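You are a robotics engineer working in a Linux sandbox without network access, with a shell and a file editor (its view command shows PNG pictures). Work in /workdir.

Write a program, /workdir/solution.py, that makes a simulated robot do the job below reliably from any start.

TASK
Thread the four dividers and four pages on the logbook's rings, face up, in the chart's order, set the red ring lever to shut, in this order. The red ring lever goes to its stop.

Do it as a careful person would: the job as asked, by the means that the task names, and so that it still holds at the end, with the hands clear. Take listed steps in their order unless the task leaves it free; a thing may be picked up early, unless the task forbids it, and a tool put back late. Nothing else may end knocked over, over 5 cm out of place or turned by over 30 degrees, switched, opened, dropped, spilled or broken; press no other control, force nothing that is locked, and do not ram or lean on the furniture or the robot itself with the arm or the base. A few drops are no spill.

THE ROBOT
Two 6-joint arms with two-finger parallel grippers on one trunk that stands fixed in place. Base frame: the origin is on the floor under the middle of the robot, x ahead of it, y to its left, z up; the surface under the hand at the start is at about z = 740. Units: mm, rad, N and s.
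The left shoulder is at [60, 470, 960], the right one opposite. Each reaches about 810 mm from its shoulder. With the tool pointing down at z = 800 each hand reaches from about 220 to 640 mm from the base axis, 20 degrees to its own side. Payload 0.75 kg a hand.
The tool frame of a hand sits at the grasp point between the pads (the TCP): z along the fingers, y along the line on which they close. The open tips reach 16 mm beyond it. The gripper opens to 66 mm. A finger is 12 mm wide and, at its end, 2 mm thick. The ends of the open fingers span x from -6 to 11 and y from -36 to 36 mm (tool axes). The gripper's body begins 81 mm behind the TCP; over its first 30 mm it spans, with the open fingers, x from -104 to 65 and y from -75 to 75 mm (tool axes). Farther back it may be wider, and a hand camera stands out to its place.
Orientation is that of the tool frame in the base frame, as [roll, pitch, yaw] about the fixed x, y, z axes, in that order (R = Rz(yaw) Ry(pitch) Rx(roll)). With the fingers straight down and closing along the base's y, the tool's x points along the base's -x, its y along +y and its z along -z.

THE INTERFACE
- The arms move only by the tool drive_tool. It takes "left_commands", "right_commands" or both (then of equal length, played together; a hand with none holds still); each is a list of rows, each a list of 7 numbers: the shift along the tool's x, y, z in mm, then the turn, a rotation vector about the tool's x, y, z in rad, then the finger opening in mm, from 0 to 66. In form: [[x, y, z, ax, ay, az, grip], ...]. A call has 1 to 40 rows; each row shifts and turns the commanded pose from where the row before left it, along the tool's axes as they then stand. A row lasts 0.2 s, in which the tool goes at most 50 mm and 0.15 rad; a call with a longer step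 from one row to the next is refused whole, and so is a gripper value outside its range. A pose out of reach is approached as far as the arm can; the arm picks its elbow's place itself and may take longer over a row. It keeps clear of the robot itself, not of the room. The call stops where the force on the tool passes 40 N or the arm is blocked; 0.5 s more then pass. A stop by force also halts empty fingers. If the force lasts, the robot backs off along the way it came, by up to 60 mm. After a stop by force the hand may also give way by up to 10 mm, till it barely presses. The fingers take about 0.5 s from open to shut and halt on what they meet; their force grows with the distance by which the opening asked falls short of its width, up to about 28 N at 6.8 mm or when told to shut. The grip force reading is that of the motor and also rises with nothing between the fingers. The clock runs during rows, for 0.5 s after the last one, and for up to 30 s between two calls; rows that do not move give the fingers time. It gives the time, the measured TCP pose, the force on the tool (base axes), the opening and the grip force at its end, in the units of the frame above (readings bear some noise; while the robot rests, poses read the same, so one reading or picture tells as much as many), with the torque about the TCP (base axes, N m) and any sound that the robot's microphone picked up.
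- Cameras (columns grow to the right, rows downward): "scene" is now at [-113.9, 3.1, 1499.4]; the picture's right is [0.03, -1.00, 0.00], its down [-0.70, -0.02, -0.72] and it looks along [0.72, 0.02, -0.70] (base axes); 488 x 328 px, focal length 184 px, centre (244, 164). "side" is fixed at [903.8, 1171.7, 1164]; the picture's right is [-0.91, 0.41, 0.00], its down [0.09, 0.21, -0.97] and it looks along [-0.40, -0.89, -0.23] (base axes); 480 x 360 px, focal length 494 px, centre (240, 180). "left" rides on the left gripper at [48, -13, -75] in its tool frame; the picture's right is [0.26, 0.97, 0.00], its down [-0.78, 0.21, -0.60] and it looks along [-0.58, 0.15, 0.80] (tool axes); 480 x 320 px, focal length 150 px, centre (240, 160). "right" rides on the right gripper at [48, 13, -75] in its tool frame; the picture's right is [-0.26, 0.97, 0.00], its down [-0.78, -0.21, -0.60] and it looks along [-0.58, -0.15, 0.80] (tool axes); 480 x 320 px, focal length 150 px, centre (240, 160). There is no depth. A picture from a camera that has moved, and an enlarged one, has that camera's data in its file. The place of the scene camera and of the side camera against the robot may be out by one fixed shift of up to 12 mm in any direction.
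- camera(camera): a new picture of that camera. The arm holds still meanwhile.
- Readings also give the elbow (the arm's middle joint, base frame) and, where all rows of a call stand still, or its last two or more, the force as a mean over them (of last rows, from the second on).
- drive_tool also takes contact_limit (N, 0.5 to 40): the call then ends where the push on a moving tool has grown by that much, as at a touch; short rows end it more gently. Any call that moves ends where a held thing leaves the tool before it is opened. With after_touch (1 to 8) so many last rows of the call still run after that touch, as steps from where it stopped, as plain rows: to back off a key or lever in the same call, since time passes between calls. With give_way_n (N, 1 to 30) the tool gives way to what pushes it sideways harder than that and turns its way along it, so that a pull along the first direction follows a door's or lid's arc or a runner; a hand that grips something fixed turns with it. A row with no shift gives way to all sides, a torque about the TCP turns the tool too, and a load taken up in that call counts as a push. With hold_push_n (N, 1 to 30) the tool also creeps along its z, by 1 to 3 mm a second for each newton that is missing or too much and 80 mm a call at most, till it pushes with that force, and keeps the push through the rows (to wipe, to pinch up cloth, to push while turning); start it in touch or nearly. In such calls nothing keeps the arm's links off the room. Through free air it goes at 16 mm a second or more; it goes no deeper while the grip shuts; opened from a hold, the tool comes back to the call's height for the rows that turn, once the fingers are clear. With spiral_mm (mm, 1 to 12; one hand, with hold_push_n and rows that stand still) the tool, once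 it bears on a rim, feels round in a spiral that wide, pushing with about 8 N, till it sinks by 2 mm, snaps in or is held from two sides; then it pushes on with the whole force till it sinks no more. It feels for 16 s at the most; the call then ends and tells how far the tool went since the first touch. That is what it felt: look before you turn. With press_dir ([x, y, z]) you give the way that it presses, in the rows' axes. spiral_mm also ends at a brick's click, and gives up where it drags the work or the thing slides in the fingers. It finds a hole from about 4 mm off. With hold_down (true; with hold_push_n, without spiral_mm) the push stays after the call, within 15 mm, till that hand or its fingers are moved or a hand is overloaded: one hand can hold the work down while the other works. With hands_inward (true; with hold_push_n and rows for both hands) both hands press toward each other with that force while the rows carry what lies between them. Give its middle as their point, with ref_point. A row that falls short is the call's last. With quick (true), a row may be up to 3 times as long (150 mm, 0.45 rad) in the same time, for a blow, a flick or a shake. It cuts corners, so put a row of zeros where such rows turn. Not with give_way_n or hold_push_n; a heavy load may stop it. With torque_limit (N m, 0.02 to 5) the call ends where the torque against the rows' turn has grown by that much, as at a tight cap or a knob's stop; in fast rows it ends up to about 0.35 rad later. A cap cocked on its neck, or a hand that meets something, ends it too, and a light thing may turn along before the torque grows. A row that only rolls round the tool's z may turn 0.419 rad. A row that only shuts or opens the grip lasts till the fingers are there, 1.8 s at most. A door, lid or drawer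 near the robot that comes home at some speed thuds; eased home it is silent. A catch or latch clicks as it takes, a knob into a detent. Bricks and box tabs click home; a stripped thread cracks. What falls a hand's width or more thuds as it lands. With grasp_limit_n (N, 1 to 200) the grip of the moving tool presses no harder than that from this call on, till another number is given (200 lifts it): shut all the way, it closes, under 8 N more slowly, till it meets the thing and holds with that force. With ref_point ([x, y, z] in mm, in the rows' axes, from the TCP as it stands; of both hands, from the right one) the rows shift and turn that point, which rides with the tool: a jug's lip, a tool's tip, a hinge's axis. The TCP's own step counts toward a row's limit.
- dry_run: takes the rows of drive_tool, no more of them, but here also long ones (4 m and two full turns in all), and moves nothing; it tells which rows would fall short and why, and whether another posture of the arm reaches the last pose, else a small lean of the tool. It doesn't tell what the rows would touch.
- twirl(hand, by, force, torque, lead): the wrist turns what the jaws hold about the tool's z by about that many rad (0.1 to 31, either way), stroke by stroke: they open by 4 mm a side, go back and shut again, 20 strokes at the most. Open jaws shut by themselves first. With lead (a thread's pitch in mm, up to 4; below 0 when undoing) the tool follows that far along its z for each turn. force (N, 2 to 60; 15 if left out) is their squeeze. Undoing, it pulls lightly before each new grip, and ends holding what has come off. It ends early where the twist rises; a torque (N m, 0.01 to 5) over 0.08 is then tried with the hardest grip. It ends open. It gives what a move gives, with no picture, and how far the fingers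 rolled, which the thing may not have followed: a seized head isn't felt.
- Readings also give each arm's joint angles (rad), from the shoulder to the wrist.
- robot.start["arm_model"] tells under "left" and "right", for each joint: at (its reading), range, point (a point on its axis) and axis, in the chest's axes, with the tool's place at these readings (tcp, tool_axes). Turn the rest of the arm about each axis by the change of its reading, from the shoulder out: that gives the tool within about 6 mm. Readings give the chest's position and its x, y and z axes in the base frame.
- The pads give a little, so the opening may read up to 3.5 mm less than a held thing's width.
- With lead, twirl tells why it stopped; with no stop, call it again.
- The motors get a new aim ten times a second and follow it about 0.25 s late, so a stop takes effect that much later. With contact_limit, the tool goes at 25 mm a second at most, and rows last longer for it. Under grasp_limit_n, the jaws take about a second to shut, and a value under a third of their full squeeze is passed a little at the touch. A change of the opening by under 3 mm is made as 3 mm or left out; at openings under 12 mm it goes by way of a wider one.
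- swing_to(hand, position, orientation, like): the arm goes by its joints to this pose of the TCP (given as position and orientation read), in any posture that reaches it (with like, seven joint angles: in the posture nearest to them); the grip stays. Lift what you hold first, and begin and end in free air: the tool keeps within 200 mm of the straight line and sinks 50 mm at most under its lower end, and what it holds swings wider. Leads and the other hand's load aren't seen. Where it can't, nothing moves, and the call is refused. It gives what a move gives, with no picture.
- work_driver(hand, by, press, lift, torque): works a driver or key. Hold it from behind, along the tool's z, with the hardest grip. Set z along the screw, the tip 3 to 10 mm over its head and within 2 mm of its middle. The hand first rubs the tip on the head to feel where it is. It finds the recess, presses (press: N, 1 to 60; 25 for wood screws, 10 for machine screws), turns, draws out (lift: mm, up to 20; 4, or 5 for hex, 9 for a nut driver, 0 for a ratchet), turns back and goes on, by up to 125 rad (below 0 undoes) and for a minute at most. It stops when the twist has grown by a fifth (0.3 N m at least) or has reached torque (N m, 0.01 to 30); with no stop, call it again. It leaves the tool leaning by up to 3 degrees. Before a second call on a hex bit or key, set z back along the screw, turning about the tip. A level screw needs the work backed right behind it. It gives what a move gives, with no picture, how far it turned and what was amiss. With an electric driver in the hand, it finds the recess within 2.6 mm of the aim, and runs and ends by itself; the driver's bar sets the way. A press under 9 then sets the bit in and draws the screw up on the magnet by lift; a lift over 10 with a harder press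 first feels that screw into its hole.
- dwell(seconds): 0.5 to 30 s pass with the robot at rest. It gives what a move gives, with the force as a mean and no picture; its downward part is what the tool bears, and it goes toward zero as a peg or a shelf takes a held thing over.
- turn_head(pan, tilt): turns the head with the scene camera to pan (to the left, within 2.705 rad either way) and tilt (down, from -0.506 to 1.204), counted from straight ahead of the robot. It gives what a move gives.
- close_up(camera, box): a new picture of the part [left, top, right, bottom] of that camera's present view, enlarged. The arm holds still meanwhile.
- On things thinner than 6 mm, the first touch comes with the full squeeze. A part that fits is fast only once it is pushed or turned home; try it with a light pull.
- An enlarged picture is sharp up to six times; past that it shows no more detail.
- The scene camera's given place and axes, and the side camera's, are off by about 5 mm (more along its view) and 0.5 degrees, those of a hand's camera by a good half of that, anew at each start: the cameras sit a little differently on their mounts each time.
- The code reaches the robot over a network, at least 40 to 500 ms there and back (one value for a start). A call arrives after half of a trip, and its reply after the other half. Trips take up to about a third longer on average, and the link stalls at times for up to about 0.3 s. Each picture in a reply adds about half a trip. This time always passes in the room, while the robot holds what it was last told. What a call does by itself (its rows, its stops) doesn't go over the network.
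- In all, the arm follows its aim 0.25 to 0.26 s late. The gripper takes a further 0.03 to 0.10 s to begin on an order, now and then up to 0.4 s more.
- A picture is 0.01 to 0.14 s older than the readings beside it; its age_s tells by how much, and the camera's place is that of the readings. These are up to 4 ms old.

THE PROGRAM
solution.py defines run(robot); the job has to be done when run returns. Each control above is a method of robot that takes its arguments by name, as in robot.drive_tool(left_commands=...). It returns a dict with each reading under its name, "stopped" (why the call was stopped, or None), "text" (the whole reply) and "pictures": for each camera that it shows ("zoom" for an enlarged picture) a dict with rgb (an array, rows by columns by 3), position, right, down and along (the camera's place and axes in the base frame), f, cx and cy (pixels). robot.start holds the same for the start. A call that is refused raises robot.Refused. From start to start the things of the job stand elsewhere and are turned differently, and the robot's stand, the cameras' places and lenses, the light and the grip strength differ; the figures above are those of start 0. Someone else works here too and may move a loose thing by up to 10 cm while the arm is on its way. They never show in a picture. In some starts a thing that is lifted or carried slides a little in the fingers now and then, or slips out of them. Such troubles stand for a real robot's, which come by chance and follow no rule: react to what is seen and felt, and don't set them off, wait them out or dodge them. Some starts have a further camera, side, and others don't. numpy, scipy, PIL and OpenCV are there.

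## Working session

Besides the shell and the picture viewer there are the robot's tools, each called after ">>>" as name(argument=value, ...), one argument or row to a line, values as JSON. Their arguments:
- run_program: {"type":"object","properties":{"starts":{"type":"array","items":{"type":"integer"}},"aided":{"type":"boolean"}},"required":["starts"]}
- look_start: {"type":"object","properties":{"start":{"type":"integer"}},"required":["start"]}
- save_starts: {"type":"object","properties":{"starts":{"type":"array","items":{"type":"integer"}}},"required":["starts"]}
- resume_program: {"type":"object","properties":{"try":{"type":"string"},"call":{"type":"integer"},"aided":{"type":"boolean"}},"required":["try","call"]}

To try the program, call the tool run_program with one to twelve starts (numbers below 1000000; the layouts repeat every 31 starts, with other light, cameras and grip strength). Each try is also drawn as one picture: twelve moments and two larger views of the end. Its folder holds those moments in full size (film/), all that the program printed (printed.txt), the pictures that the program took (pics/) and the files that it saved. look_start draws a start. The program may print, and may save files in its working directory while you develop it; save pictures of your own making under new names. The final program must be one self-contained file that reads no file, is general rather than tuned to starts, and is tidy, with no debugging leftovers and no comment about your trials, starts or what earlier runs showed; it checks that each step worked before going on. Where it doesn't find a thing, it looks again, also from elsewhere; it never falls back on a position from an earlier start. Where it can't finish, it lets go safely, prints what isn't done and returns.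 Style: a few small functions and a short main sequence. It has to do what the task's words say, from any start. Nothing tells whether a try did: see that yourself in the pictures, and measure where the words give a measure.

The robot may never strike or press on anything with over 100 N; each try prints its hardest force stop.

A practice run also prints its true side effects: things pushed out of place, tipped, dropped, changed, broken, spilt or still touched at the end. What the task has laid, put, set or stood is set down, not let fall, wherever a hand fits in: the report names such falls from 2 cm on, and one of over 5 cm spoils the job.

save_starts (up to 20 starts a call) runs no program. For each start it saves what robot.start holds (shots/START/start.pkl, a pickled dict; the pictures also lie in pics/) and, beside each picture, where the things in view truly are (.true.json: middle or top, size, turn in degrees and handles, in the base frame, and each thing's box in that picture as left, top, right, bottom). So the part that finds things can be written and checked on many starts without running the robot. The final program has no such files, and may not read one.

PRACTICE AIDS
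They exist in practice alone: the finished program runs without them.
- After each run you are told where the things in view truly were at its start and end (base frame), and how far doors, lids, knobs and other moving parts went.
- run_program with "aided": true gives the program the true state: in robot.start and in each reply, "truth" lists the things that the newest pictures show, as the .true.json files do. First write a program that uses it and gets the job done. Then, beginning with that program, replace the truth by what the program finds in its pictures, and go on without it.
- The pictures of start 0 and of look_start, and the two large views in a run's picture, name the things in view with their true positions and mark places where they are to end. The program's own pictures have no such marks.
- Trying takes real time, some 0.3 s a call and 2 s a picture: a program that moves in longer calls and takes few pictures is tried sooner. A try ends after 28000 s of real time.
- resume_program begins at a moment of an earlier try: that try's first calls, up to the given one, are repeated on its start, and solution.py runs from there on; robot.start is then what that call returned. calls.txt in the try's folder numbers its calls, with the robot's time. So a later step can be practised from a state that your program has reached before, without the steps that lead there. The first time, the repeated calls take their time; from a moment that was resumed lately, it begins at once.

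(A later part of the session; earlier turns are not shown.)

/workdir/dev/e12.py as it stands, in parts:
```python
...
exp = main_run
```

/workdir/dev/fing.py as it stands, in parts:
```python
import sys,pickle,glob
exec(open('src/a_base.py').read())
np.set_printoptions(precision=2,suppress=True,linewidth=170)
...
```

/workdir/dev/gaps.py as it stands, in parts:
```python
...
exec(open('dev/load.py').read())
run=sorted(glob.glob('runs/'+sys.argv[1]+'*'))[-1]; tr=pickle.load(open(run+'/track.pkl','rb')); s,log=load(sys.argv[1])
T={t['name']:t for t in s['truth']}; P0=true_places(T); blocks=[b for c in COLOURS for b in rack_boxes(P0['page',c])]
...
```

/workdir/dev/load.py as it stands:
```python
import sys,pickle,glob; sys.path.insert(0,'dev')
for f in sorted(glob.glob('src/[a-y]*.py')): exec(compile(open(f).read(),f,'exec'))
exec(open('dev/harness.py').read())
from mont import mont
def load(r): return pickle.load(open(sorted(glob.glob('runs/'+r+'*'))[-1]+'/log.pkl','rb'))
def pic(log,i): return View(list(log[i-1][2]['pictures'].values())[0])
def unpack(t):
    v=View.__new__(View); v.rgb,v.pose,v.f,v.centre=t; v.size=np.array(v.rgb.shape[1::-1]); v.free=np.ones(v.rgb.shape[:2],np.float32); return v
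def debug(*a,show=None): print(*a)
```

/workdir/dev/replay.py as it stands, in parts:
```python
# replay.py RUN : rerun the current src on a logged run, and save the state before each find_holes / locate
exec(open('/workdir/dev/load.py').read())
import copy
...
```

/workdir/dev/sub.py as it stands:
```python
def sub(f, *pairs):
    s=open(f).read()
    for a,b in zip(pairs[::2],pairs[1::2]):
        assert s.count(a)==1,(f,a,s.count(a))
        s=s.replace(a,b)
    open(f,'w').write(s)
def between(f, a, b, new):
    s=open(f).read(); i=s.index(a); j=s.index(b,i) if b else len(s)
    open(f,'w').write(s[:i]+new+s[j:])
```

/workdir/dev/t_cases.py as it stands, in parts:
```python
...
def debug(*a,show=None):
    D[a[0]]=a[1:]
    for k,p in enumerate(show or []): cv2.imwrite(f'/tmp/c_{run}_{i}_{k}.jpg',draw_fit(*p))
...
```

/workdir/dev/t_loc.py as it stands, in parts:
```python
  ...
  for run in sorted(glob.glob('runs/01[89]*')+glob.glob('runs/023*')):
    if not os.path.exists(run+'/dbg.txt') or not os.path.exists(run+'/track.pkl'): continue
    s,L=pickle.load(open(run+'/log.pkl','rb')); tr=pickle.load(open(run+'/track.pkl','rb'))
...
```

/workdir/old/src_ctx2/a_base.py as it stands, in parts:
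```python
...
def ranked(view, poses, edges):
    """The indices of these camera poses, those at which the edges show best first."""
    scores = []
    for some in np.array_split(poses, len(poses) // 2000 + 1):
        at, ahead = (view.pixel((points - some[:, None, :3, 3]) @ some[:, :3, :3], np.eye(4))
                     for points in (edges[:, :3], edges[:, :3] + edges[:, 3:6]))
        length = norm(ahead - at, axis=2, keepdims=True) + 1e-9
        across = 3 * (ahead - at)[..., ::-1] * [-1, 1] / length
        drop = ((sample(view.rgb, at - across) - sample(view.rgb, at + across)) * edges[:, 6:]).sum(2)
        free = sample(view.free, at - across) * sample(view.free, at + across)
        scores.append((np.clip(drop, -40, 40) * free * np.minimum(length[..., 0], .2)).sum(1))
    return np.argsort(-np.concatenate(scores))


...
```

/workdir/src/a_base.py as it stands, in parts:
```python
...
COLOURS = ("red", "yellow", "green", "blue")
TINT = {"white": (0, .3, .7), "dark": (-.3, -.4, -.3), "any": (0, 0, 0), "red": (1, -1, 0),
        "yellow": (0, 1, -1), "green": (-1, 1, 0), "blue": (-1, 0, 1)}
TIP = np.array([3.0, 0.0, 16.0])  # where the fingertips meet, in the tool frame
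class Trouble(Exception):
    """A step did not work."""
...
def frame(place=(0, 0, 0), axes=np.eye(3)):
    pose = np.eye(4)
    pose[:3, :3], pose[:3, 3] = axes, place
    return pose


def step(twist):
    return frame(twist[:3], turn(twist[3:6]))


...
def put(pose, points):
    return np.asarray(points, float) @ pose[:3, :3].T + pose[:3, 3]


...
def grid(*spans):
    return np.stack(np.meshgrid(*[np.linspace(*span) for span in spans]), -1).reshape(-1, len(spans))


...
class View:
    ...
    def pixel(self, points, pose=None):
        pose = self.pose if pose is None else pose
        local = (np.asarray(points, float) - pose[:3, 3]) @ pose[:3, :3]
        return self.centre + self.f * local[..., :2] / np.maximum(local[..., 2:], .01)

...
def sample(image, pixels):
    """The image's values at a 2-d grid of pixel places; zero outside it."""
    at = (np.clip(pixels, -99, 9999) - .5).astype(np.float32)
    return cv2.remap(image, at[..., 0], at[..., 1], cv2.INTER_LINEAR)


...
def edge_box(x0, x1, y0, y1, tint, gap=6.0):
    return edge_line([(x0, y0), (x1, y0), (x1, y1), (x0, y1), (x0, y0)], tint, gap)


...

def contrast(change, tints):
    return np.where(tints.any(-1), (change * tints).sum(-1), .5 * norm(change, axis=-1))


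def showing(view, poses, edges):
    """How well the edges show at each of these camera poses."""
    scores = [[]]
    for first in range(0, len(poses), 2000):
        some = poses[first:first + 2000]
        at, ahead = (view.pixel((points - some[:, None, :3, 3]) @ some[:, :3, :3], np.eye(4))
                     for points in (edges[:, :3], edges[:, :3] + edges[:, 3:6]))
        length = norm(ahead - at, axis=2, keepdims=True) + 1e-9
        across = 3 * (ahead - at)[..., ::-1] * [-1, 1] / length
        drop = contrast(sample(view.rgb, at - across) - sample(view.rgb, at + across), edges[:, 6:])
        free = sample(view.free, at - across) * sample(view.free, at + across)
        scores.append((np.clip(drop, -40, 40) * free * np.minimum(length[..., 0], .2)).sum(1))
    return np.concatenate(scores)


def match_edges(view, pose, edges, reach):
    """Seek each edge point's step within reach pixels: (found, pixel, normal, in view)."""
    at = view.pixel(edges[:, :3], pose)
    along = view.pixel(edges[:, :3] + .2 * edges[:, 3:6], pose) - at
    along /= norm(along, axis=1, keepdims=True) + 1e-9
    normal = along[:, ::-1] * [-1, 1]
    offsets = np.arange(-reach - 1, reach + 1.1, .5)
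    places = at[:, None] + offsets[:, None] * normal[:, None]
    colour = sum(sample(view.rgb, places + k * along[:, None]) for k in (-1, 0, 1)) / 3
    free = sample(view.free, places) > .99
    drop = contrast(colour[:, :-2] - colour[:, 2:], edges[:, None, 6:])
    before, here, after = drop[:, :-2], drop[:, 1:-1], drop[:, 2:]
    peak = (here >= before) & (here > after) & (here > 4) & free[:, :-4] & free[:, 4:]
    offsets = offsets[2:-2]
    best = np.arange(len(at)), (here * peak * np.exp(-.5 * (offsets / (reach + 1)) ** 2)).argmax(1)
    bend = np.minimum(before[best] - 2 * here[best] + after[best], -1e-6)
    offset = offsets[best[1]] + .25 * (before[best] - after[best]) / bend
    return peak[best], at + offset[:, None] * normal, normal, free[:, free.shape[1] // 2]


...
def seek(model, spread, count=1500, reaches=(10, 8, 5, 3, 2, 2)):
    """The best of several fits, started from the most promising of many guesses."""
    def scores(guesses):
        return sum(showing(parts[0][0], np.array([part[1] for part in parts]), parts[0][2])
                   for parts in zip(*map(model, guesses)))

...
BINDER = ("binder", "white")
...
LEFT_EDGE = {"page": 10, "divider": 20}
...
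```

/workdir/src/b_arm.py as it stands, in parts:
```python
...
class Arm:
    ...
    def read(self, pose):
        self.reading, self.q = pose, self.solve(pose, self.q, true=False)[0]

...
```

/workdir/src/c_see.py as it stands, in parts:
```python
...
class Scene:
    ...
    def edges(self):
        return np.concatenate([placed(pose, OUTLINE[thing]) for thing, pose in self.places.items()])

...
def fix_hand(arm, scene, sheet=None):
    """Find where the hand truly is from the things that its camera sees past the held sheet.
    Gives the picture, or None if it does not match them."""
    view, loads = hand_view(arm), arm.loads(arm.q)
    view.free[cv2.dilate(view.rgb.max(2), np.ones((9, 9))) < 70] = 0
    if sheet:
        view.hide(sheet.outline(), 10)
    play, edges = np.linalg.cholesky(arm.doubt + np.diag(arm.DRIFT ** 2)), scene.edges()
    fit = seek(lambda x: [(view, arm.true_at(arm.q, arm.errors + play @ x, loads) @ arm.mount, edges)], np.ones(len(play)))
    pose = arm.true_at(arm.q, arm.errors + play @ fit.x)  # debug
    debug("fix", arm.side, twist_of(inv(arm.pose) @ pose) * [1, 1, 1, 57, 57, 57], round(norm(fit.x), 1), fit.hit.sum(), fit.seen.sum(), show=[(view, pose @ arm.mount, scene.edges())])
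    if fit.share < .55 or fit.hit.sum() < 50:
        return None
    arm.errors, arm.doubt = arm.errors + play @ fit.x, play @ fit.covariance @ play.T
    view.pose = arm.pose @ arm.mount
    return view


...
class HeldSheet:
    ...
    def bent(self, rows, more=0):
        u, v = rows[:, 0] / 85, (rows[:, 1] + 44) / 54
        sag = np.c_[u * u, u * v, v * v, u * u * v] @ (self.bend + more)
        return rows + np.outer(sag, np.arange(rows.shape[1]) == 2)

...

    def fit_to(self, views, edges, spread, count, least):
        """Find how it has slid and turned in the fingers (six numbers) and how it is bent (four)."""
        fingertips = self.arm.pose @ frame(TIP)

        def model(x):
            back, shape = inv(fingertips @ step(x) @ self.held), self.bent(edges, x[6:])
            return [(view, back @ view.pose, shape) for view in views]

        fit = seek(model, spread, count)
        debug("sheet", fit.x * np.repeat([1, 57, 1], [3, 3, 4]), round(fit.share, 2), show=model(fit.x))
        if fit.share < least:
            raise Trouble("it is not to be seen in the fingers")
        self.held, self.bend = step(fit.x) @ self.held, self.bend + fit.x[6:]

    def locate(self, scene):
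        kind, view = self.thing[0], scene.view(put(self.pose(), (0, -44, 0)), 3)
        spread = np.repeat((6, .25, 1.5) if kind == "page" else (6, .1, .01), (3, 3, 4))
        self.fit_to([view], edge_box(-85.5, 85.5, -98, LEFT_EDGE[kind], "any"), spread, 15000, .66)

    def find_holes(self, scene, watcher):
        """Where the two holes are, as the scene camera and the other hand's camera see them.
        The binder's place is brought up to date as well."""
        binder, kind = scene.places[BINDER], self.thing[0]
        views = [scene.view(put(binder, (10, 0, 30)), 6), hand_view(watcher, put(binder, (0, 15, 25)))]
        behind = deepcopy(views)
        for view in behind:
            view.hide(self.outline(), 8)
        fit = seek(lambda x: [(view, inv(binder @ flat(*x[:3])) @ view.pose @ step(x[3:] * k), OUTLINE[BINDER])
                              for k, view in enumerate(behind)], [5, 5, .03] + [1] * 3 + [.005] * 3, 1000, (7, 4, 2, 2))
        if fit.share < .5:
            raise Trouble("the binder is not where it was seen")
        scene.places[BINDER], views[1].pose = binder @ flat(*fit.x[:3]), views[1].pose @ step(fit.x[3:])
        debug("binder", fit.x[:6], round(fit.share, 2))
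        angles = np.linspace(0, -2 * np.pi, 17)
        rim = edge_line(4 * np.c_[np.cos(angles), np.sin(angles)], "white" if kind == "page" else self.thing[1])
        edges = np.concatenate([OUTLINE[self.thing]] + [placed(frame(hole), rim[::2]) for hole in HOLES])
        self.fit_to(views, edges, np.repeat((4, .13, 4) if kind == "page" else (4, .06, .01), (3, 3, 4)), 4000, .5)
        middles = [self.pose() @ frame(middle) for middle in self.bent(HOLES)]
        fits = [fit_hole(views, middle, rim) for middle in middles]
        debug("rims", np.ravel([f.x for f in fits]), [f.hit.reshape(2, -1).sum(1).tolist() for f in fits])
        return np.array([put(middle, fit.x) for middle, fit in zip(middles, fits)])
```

View /tmp/a.png

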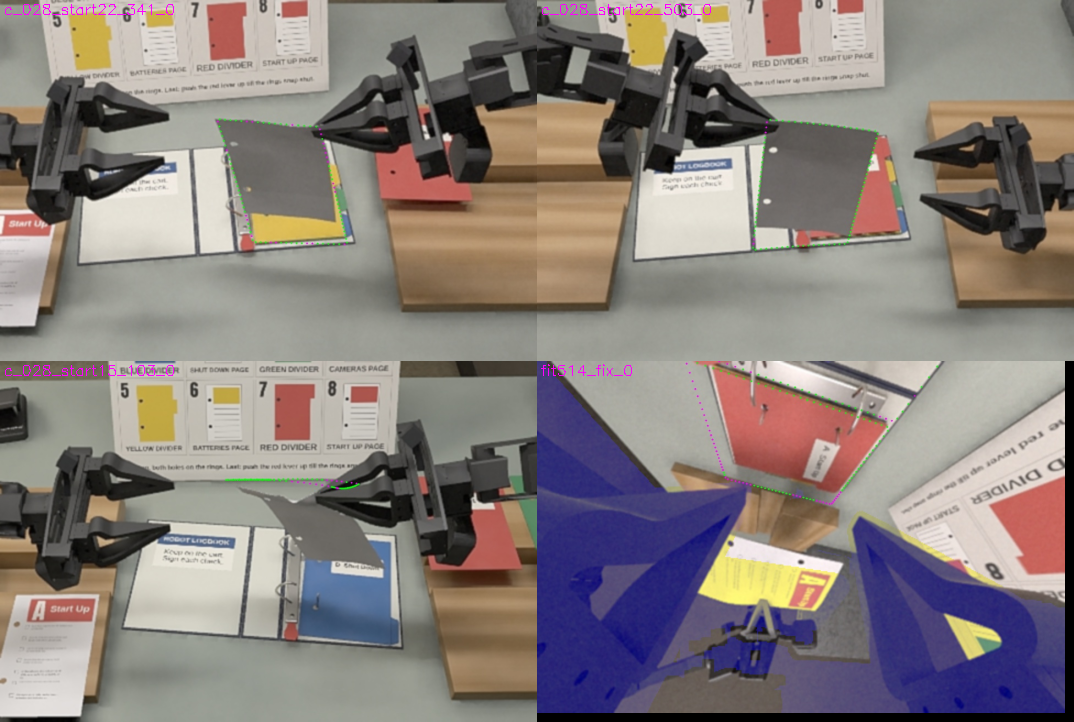

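```bash
cd /workdir && cat > dev/layp.py <<'E'
exec(open('dev/load.py').read())
for run in sorted(glob.glob('runs/'+sys.argv[1]+'*')):
    tr={t[0]:t for t in pickle.load(open(run+'/track.pkl','rb'))}; out=[]
    for l in open(run+'/dbg.txt'):
        if ' lay ' in l:
            t=tr[int(l.split()[0])+2]; out.append(str(put(inv(t[-1][BINDER])@t[2],TIP-(0,15,0)).round().astype(int).tolist()).replace(' ',''))
    print(run[9:],*out)
E
python3 dev/layp.py 028; grep -h " fix " runs/02[78]_*/dbg.txt | awk '{printf "%.1f/%.2f/%d\n", $(NF-2),$(NF-1)/$NF, $(NF-1)}' | sort -r | head -14 | xargs;  grep -h " fix " runs/02[78]_*/dbg.txt | awk '{printf "%.2f/%.1f/%d\n", $(NF-1)/$NF,$(NF-2), $(NF-1)}' | sort | head -24 | xargs
python3 - <<'E'
exec(open('/workdir/dev/sub.py').read())
sub('src/a_base.py','''        return sum(showing(parts[0][0], np.array([part[1] for part in parts]), parts[0][2])
                   for parts in zip(*map(model, guesses)))''','''        shown = sum(showing(parts[0][0], np.array([part[1] for part in parts]), parts[0][2])
                    for parts in zip(*map(model, guesses)))
        return shown / (1 + norm(np.divide(guesses, spread), axis=1) ** 2 / 100)''')
between('src/c_see.py','    def fit_to(self','    def find_holes','''    def fit_to(self, views, edges, spread, count, least):
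        """Find how it has slid and turned in the fingers (six numbers) and how it is bent (four)."""
        fingertips, pose = self.arm.pose @ frame(TIP), self.pose()

        def slipped(x):
            return frame(fingertips[:3, 3]) @ step(x) @ frame(-fingertips[:3, 3]) @ pose

        def model(x):
            back, shape = inv(slipped(x)), self.bent(edges, x[6:])
            return [(view, back @ view.pose, shape) for view in views]

        fit = seek(model, spread * (1 if self.thing[0] == "page" else np.repeat((1, .4, .01), (3, 3, 4))), count)
        debug("sheet", fit.x * np.repeat([1, 57, 1], [3, 3, 4]), round(fit.share, 2), show=model(fit.x))
        if fit.share < least:
            raise Trouble("it is not to be seen in the fingers")
        self.held, self.bend = inv(fingertips) @ slipped(fit.x), self.bend + fit.x[6:]

    def locate(self, scene):
        """Find the hanging sheet as a patch of the colour that its middle has."""
        view = scene.view(put(self.pose(), (0, -44, 0)), 3)
        middle = view.pixel(put(self.pose(), grid((-50, 10, 5), (-70, -20, 5), (0, 0, 1))))
        unlike = norm(view.rgb - np.median(sample(view.rgb, middle[None])[0], 0), axis=2)
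        view.rgb = np.dstack([120 * np.exp(-unlike / 80)] * 3)
        rim = edge_box(-85.5, 85.5, -98, LEFT_EDGE[self.thing[0]], "white")
        self.fit_to([view], rim, np.array([4, 6, 6, .25, .08, .25] + [1.5] * 4), 12000, .62)

''')
sub('src/c_see.py','np.repeat((4, .13, 4) if kind == "page" else (4, .06, .01), (3, 3, 4)), 4000, .5)','np.repeat((4, .13, 4), (3, 3, 4)), 2000, .45)',
'''        return np.array([put(middle, fit.x) for middle''','''        if min(part.sum() for fit in fits for part in np.split(fit.hit, 2)) < 6:
            raise Trouble("its holes are not to be seen")
        return np.array([put(middle, fit.x) for middle''',
"if fit.share < .55 or fit.hit.sum() < 50:","if fit.share < .58 or fit.hit.sum() < 25 or norm(fit.x) > 6 * fit.share - 1.5:")
sub('src/a_base.py','''"dark": (-.3, -.4, -.3), "any": (0, 0, 0), "red": (1, -1, 0),
        "yellow"''','''"dark": (-.3, -.4, -.3),
        "red": (1, -1, 0), "yellow"''','''def contrast(change, tints):
    return np.where(tints.any(-1), (change * tints).sum(-1), .5 * norm(change, axis=-1))


''','',"contrast(sample(view.rgb, at - across) - sample(view.rgb, at + across), edges[:, 6:])","((sample(view.rgb, at - across) - sample(view.rgb, at + across)) * edges[:, 6:]).sum(2)",
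"contrast(colour[:, :-2] - colour[:, 2:], edges[:, None, 6:])","((colour[:, :-2] - colour[:, 2:]) * edges[:, None, 6:]).sum(2)")
E
for s in 22 13 15 29 8 27; do echo 028_start$s locate; done | xargs -P2 -n2 python3 dev/t_cases.py > /tmp/cases.txt; wc -l /tmp/cases.txt; awk '/TROUBLE/ || $8>6 || $6<.78' /tmp/cases.txt | xargs -d'\n' -n2
```

```text
6.3/0.56/54 4.9/0.68/78 4.0/0.72/170 3.7/0.77/41 3.4/0.78/142 3.0/0.87/315 3.0/0.61/84 2.9/0.72/75 2.6/0.87/504 2.5/0.95/268 2.4/0.93/87 2.4/0.90/165 2.4/0.73/266 2.4/0.66/90
0.43/0.9/94 0.49/0.6/113 0.51/0.5/135 0.51/0.7/128 0.51/0.7/137 0.52/0.9/153 0.54/0.9/133 0.56/6.3/54 0.57/1.0/135 0.59/2.2/69 0.60/0.4/39 0.60/1.0/155 0.61/0.7/73 0.61/3.0/84 0.62/1.2/186 0.62/2.2/148 0.65/1.4/174 0.66/0.4/144 0.66/0.4/214 0.66/0.6/212 0.66/0.7/210 0.66/1.2/305 0.66/1.5/209 0.66/2.4/90
67 /tmp/cases.txt
13 36 locate ('divider', 'blue') TROUBLE it is not to be seen in the fingers (array([ 1.6,  3.2,  4.8, -1. ,  0.8,  3.9,  0. , -0. , -0. , -0. ]), np.float64(0.18)) 13 88 locate ('page', 'blue') TROUBLE it is not to be seen in the fingers (array([ 3.2, 13.2,  7.6, 29.1, -6.1,  6.3,  0.5,  0.3, -0.3, -0.8]), np.float64(0.2))
13 98 locate ('page', 'blue') TROUBLE it is not to be seen in the fingers (array([  5.4,  -1. ,  14.7, -39.8,  -7.7, -17.4,   0.9,   1.1,  -1.1,   1.3]), np.float64(0.24)) 13 162 locate ('divider', 'green') TROUBLE it is not to be seen in the fingers (array([  1.1, -14.3,   5.2,  -1.6,  -1.6,  -6.9,   0. ,   0. ,   0. ,   0. ]), np.float64(0.11))
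13 172 locate ('divider', 'green') TROUBLE it is not to be seen in the fingers (array([-10.3,  11.3, -12.6,   5.3,   7.2,   3.7,  -0. ,  -0. ,  -0. ,  -0. ]), np.float64(0.31)) 13 226 locate ('page', 'green') TROUBLE it is not to be seen in the fingers (array([ 3.5, -0.1,  6.3, 17. , -1.6, 28.6,  0.6, -0.7, -1.6,  0.6]), np.float64(0.23))
13 284 locate ('divider', 'yellow') TROUBLE it is not to be seen in the fingers (array([  4.1, -15.2,  11.7,  -7.8,   0.4,  -2.1,   0. ,  -0. ,   0. ,   0. ]), np.float64(0.3)) 13 339 locate ('page', 'yellow') TROUBLE it is not to be seen in the fingers (array([ 5.1,  7.2, 11.7, 25.8, -1.7, -5.6,  0.6,  0.3,  0.4, -0.4]), np.float64(0.23))
13 342 locate ('page', 'yellow') TROUBLE it is not to be seen in the fingers (array([ -2.3,  -4.7,  -4.2, -35.2,   4.8,  25.1,  -0.4,  -0.5,  -0.2,  -0.2]), np.float64(0.14)) 13 353 locate ('page', 'yellow') TROUBLE it is not to be seen in the fingers (array([ -0.3,  -6.5,   3.4, -41.1,  -6.5, -14.9,   0.3,  -0.4,  -1.1,   1.2]), np.float64(0.22))
13 411 locate ('divider', 'red') TROUBLE it is not to be seen in the fingers (array([  1. , -12.8,   8.7,  -0.9,   0.8,  -5.4,   0. ,  -0. ,  -0. ,   0. ]), np.float64(0.13)) 13 422 locate ('divider', 'red') TROUBLE it is not to be seen in the fingers (array([ -9.5,  -9.5, -15.1,  -0.9,   2.1, -11.7,  -0. ,   0. ,  -0. ,  -0. ]), np.float64(0.15))
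13 480 locate ('page', 'red') TROUBLE it is not to be seen in the fingers (array([-1.9,  8.2, -0.4,  5.7, 16.3,  2.5, -0.4, -0.5,  0. ,  0.1]), np.float64(0.36)) 22 35 locate ('divider', 'blue') TROUBLE it is not to be seen in the fingers (array([ 5.7,  9.5, 12. ,  1.5, -4.1,  0.3,  0. ,  0. ,  0. ,  0. ]), np.float64(0.23))
22 88 locate ('page', 'blue') TROUBLE it is not to be seen in the fingers (array([ -0.4,  -3.2,   0.8, -15.2,   3.1, -34.8,  -0.1,  -2.2,  -0.1,   0.4]), np.float64(0.39)) 22 99 locate ('page', 'blue') TROUBLE it is not to be seen in the fingers (array([-3.9, 19.7, -4.6, -0.6,  0.9,  3.4, -0.4, -2. , -0.1, -0.2]), np.float64(0.47))
22 153 locate ('divider', 'green') TROUBLE it is not to be seen in the fingers (array([ -7.4,   8.3, -10.9,   0.1,   3.9,   6.2,  -0. ,   0. ,  -0. ,   0. ]), np.float64(0.48)) 22 163 locate ('divider', 'green') TROUBLE it is not to be seen in the fingers (array([-5.2, 10.8, -7.4, -0.2,  2.3,  3. , -0. , -0. ,  0. , -0. ]), np.float64(0.3))
22 223 locate ('page', 'green') TROUBLE it is not to be seen in the fingers (array([-4. , 16.9, -4.8, -0.1,  7.9,  3.2, -0.4, -2.3, -0.6, -0.3]), np.float64(0.6)) 22 273 locate ('divider', 'yellow') TROUBLE it is not to be seen in the fingers (array([-7.4,  8.6, -8.9,  0.5,  5.6,  6.2, -0. , -0. , -0. , -0. ]), np.float64(0.53))
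22 341 locate ('page', 'yellow') TROUBLE it is not to be seen in the fingers (array([ -7.5,  19.3, -13.3,   0.1,   0.6,   7.8,  -0.9,   1.1,  -0.2,   0.5]), np.float64(0.55)) 22 344 locate ('page', 'yellow') TROUBLE it is not to be seen in the fingers (array([ -7.3,  -8.3, -10.7,  -6. ,  -0.5,   1.8,  -1. ,   0. ,  -0. ,   0.6]), np.float64(0.42))
22 355 locate ('page', 'yellow') TROUBLE it is not to be seen in the fingers (array([ -8.9,  18.6, -17.7,   0.4,   2. ,   5. ,  -1.1,  -0.3,  -0.8,  -0.7]), np.float64(0.54)) 22 429 locate ('divider', 'red') TROUBLE it is not to be seen in the fingers (array([ -8.5,  12.4, -15.5,   0.5,   0.9,   6.5,  -0. ,   0. ,  -0. ,   0. ]), np.float64(0.52))
22 440 locate ('divider', 'red') TROUBLE it is not to be seen in the fingers (array([ -8.3,  10.5, -12.8,   0.2,   3.1,   5.9,  -0. ,  -0. ,  -0. ,  -0. ]), np.float64(0.47)) 22 503 locate ('page', 'red') TROUBLE it is not to be seen in the fingers (array([-5.5,  5.9, -8.7, -3. ,  5.7,  4.4, -0.7,  0.4, -0.7, -0.6]), np.float64(0.59))
15 37 locate ('divider', 'blue') TROUBLE it is not to be seen in the fingers (array([ 7.1,  1.7, 14.3,  7.1, -3.5,  7.3,  0. ,  0. , -0. ,  0. ]), np.float64(0.22)) 15 90 locate ('page', 'blue') TROUBLE it is not to be seen in the fingers (array([ 1.9,  9.5,  5.4, 14.6,  4. , 13.7, -0.1,  1.5,  0.2, -0.2]), np.float64(0.39))
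15 103 locate ('page', 'blue') TROUBLE it is not to be seen in the fingers (array([ 2.2,  9.9,  9.7, 15.1,  5.1, 13.3, -0.1,  1.6,  0.3, -0.9]), np.float64(0.4)) 15 116 locate ('page', 'blue') TROUBLE it is not to be seen in the fingers (array([ 2.1,  9.9,  9.7, 15.2,  5.2, 13.1,  0. ,  1.5,  0.2, -1. ]), np.float64(0.39))
15 129 locate ('page', 'blue') TROUBLE it is not to be seen in the fingers (array([ 3.9, 11.8,  9.8, 15.4,  6.1, 14.8,  0.1,  0.9,  0. , -0.4]), np.float64(0.39)) 15 142 locate ('page', 'blue') TROUBLE it is not to be seen in the fingers (array([ 4.2,  2.2, 11.3, 19.6,  5.9, 20.7, -0.1,  0.8,  0.2, -0.1]), np.float64(0.36))
29 35 locate ('divider', 'blue') TROUBLE it is not to be seen in the fingers (array([  4.5,  -8.3,  19. , -13.9,   1.9, -15.6,   0. ,  -0. ,   0. ,   0. ]), np.float64(0.32)) 29 87 locate ('page', 'blue') TROUBLE it is not to be seen in the fingers (array([ 6.1,  8.7, 13.4, 46. , -5.4, 19.2,  0.5,  0.4,  1.4,  0. ]), np.float64(0.14))
29 98 locate ('page', 'blue') TROUBLE it is not to be seen in the fingers (array([ -7.4,  11.1, -12.1,  21. ,   2.9, -16.3,  -0.9,   0.4,  -0.7,  -0.7]), np.float64(0.1)) 29 155 locate ('divider', 'green') TROUBLE it is not to be seen in the fingers (array([ 3.7, 15.6,  8.5, 11.6,  0.2, -5.9,  0. ,  0. ,  0. ,  0. ]), np.float64(0.14))
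29 165 locate ('divider', 'green') TROUBLE it is not to be seen in the fingers (array([ -6.4,  15.9, -12.2,   3.7,  -0.6,  -0.8,  -0. ,   0. ,  -0. ,  -0. ]), np.float64(0.09)) 29 218 locate ('page', 'green') TROUBLE it is not to be seen in the fingers (array([ -0.4,  -1.1,   0.2,  -5.8,   2.7, -32.8,  -0.6,   1.4,   0.2,  -0. ]), np.float64(0.32))
29 281 locate ('divider', 'yellow') TROUBLE it is not to be seen in the fingers (array([ -0. ,  -9.1,   1.5, -14.5,  -0.1,   0.7,  -0. ,   0. ,  -0. ,  -0. ]), np.float64(0.09)) 29 336 locate ('page', 'yellow') TROUBLE it is not to be seen in the fingers (array([-2.1, -0.9, -6.7,  2.4,  9.1, 15.5, -0.4, -0.4, -0.1,  0.7]), np.float64(0.17))
29 339 locate ('page', 'yellow') TROUBLE it is not to be seen in the fingers (array([-0.9, -5.1, -2.1, -4.3,  8.8, 11.9, -0.2,  1.6, -0.5,  0.1]), np.float64(0.24)) 29 350 locate ('page', 'yellow') TROUBLE it is not to be seen in the fingers (array([-1.3,  2. , -3.2, 41.4, -4.6, 26.3,  0.8,  2.1,  0.1,  0.2]), np.float64(0.21))
29 448 locate ('divider', 'red') TROUBLE it is not to be seen in the fingers (array([ -7.6,  -4.6, -17.7,  -6.7,   1.4,   7. ,  -0. ,   0. ,  -0. ,   0. ]), np.float64(0.21)) 29 459 locate ('divider', 'red') TROUBLE it is not to be seen in the fingers (array([ -3.6,  -3.7, -12.9,  -6.8,  -2.2,  -5.3,  -0. ,   0. ,   0. ,  -0. ]), np.float64(0.22))
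29 515 locate ('page', 'red') TROUBLE it is not to be seen in the fingers (array([  3.4,   1.2,   5.8, -32.7,  -1.2, -11.2,   0.4,  -0. ,   0.4,   0.6]), np.float64(0.15)) 8 35 locate ('divider', 'blue') TROUBLE it is not to be seen in the fingers (array([ -0.6,  -6.4,   0. , -15.5,  -0.5,  -2.1,  -0. ,  -0. ,  -0. ,  -0. ]), np.float64(0.2))
8 85 locate ('page', 'blue') TROUBLE it is not to be seen in the fingers (array([ -1.6,  -5. ,   1.6, -16.3,   5.9, -26.2,   0.3,  -0.1,  -1.5,   0.4]), np.float64(0.34)) 8 95 locate ('page', 'blue') TROUBLE it is not to be seen in the fingers (array([ -8.1,  12.7, -14.3,   0.6,   5.2,  14.2,  -1. ,   0.5,  -0.3,  -0.9]), np.float64(0.37))
8 148 locate ('divider', 'green') TROUBLE it is not to be seen in the fingers (array([ -6. ,  -7.8, -10.3, -14.6,   3.4,   1.8,  -0. ,  -0. ,  -0. ,   0. ]), np.float64(0.3)) 8 158 locate ('divider', 'green') TROUBLE it is not to be seen in the fingers (array([ 3.2,  3.9,  9.4,  1.1,  0.3,  3.4,  0. , -0. ,  0. ,  0. ]), np.float64(0.32))
8 211 locate ('page', 'green') TROUBLE it is not to be seen in the fingers (array([ 2.9, 10.2,  7.8,  0.8,  0.7,  4.5,  0.4, -0.3,  0.8,  0.3]), np.float64(0.32)) 8 262 locate ('divider', 'yellow') TROUBLE it is not to be seen in the fingers (array([  1. ,  -7.7,   5.8, -14.4,   0.8,  -2.4,   0. ,  -0. ,  -0. ,   0. ]), np.float64(0.23))
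8 315 locate ('page', 'yellow') TROUBLE it is not to be seen in the fingers (array([ 2.8, 16.2,  9.6,  0.5,  6.9, -3.9,  0.6,  0.3, -0.2,  0.1]), np.float64(0.33)) 8 318 locate ('page', 'yellow') TROUBLE it is not to be seen in the fingers (array([ -8. ,  -8.9,   2.6, -10.1,  16.7,   3. ,  -0.6,   0.9,  -0.9,   1. ]), np.float64(0.4))
8 329 locate ('page', 'yellow') TROUBLE it is not to be seen in the fingers (array([ -3.6,  18.5,  -6.8,   0.2,   1.4, -31.6,  -0.4,   0.8,  -0.3,   0.2]), np.float64(0.29)) 8 414 locate ('divider', 'red') TROUBLE it is not to be seen in the fingers (array([ 3.3,  8.2,  8.6,  1.1,  0.2,  2.4,  0. ,  0. , -0. , -0. ]), np.float64(0.3))
8 424 locate ('divider', 'red') TROUBLE it is not to be seen in the fingers (array([ 5.9,  4.8, 14.5,  0.5,  0.5,  4.2,  0. , -0. ,  0. ,  0. ]), np.float64(0.3)) 8 478 locate ('page', 'red') TROUBLE it is not to be seen in the fingers (array([ 1.3, 11.7,  1.8, -0.2, -4.9, 30.9,  0.5,  0.7,  0.5, -0.8]), np.float64(0.32))
27 36 locate ('divider', 'blue') TROUBLE it is not to be seen in the fingers (array([ 6.3,  2.9, 15.7,  2.4,  0.3,  3.9,  0. , -0. ,  0. ,  0. ]), np.float64(0.15)) 27 89 locate ('page', 'blue') TROUBLE it is not to be seen in the fingers (array([-1.4,  1.5, -4.7,  7.6,  5. , 50.6, -0.5,  0.7, -0.6,  1.1]), np.float64(0.4))
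27 92 locate ('page', 'blue') TROUBLE it is not to be seen in the fingers (array([-1.6, -4.8, -4. ,  5.4,  0.3, 49.9, -1. , -0.1, -0.3,  0.8]), np.float64(0.35)) 27 103 locate ('page', 'blue') TROUBLE it is not to be seen in the fingers (array([  4.5,   1.6,  11.7, -12.1,   3.3,  -9.8,   0.3,  -2.3,   0.1,   0.1]), np.float64(0.3))
27 157 locate ('divider', 'green') TROUBLE it is not to be seen in the fingers (array([ 7.4, 11. , 13.6,  1.9, -3. ,  2.3,  0. ,  0. ,  0. , -0. ]), np.float64(0.23)) 27 168 locate ('divider', 'green') TROUBLE it is not to be seen in the fingers (array([ -7.8,  13.1, -10.9,   0.8,   3.4, -16.8,  -0. ,   0. ,  -0. ,   0. ]), np.float64(0.22))
27 219 locate ('divider', 'green') TROUBLE it is not to be seen in the fingers (array([ -5.2, -15. ,  -6. ,   1. ,   0.9,   5.9,  -0. ,  -0. ,  -0. ,  -0. ]), np.float64(0.1)) 27 230 locate ('divider', 'green') TROUBLE it is not to be seen in the fingers (array([ 6.1,  8.5, 13.7,  2.3,  0.6,  3.2,  0. , -0. ,  0. ,  0. ]), np.float64(0.22))
27 303 locate ('page', 'green') TROUBLE it is not to be seen in the fingers (array([  2.3,  -6.9,   9.1, -29.1,  -5.1, -23.6,   0.2,  -0.2,  -0.2,   1.4]), np.float64(0.36))Traceback (most recent call last):
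  File "/workdir/dev/layp.py", line 6, in <module>
    t=tr[int(l.split()[0])+2]; out.append(str(put(inv(t[-1][BINDER])@t[2],TIP-(0,15,0)).round().astype(int).tolist()).replace(' ',''))
      ~~^^^^^^^^^^^^^^^^^^^^^
KeyError: 313
awk: cmd. line:1: (FILENAME=- FNR=449) fatal: division by zero attempted
awk: cmd. line:1: (FILENAME=- FNR=449) fatal: division by zero attempted
numpy/_core/fromnumeric.py:3860: RuntimeWarning: Mean of empty slice.
  return _methods._mean(a, axis=axis, dtype=dtype,
numpy/_core/_methods.py:144: RuntimeWarning: invalid value encountered in scalar divide
  ret = ret.dtype.type(ret / rcount)
numpy/_core/fromnumeric.py:3860: RuntimeWarning: Mean of empty slice.
  return _methods._mean(a, axis=axis, dtype=dtype,
numpy/_core/_methods.py:144: RuntimeWarning: invalid value encountered in scalar divide
  ret = ret.dtype.type(ret / rcount)
numpy/_core/fromnumeric.py:3860: RuntimeWarning: Mean of empty slice.
  return _methods._mean(a, axis=axis, dtype=dtype,
numpy/_core/_methods.py:144: RuntimeWarning: invalid value encountered in scalar divide
  ret = ret.dtype.type(ret / rcount)
numpy/_core/fromnumeric.py:3860: RuntimeWarning: Mean of empty slice.
  return _methods._mean(a, axis=axis, dtype=dtype,
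numpy/_core/_methods.py:144: RuntimeWarning: invalid value encountered in scalar divide
  ret = ret.dtype.type(ret / rcount)
numpy/_core/fromnumeric.py:3860: RuntimeWarning: Mean of empty slice.
  return _methods._mean(a, axis=axis, dtype=dtype,
numpy/_core/_methods.py:144: RuntimeWarning: invalid value encountered in scalar divide
  ret = ret.dtype.type(ret / rcount)
numpy/_core/fromnumeric.py:3860: RuntimeWarning: Mean of empty slice.
  return _methods._mean(a, axis=axis, dtype=dtype,
numpy/_core/_methods.py:144: RuntimeWarning: invalid value encountered in scalar divide
  ret = ret.dtype.type(ret / rcount)
```

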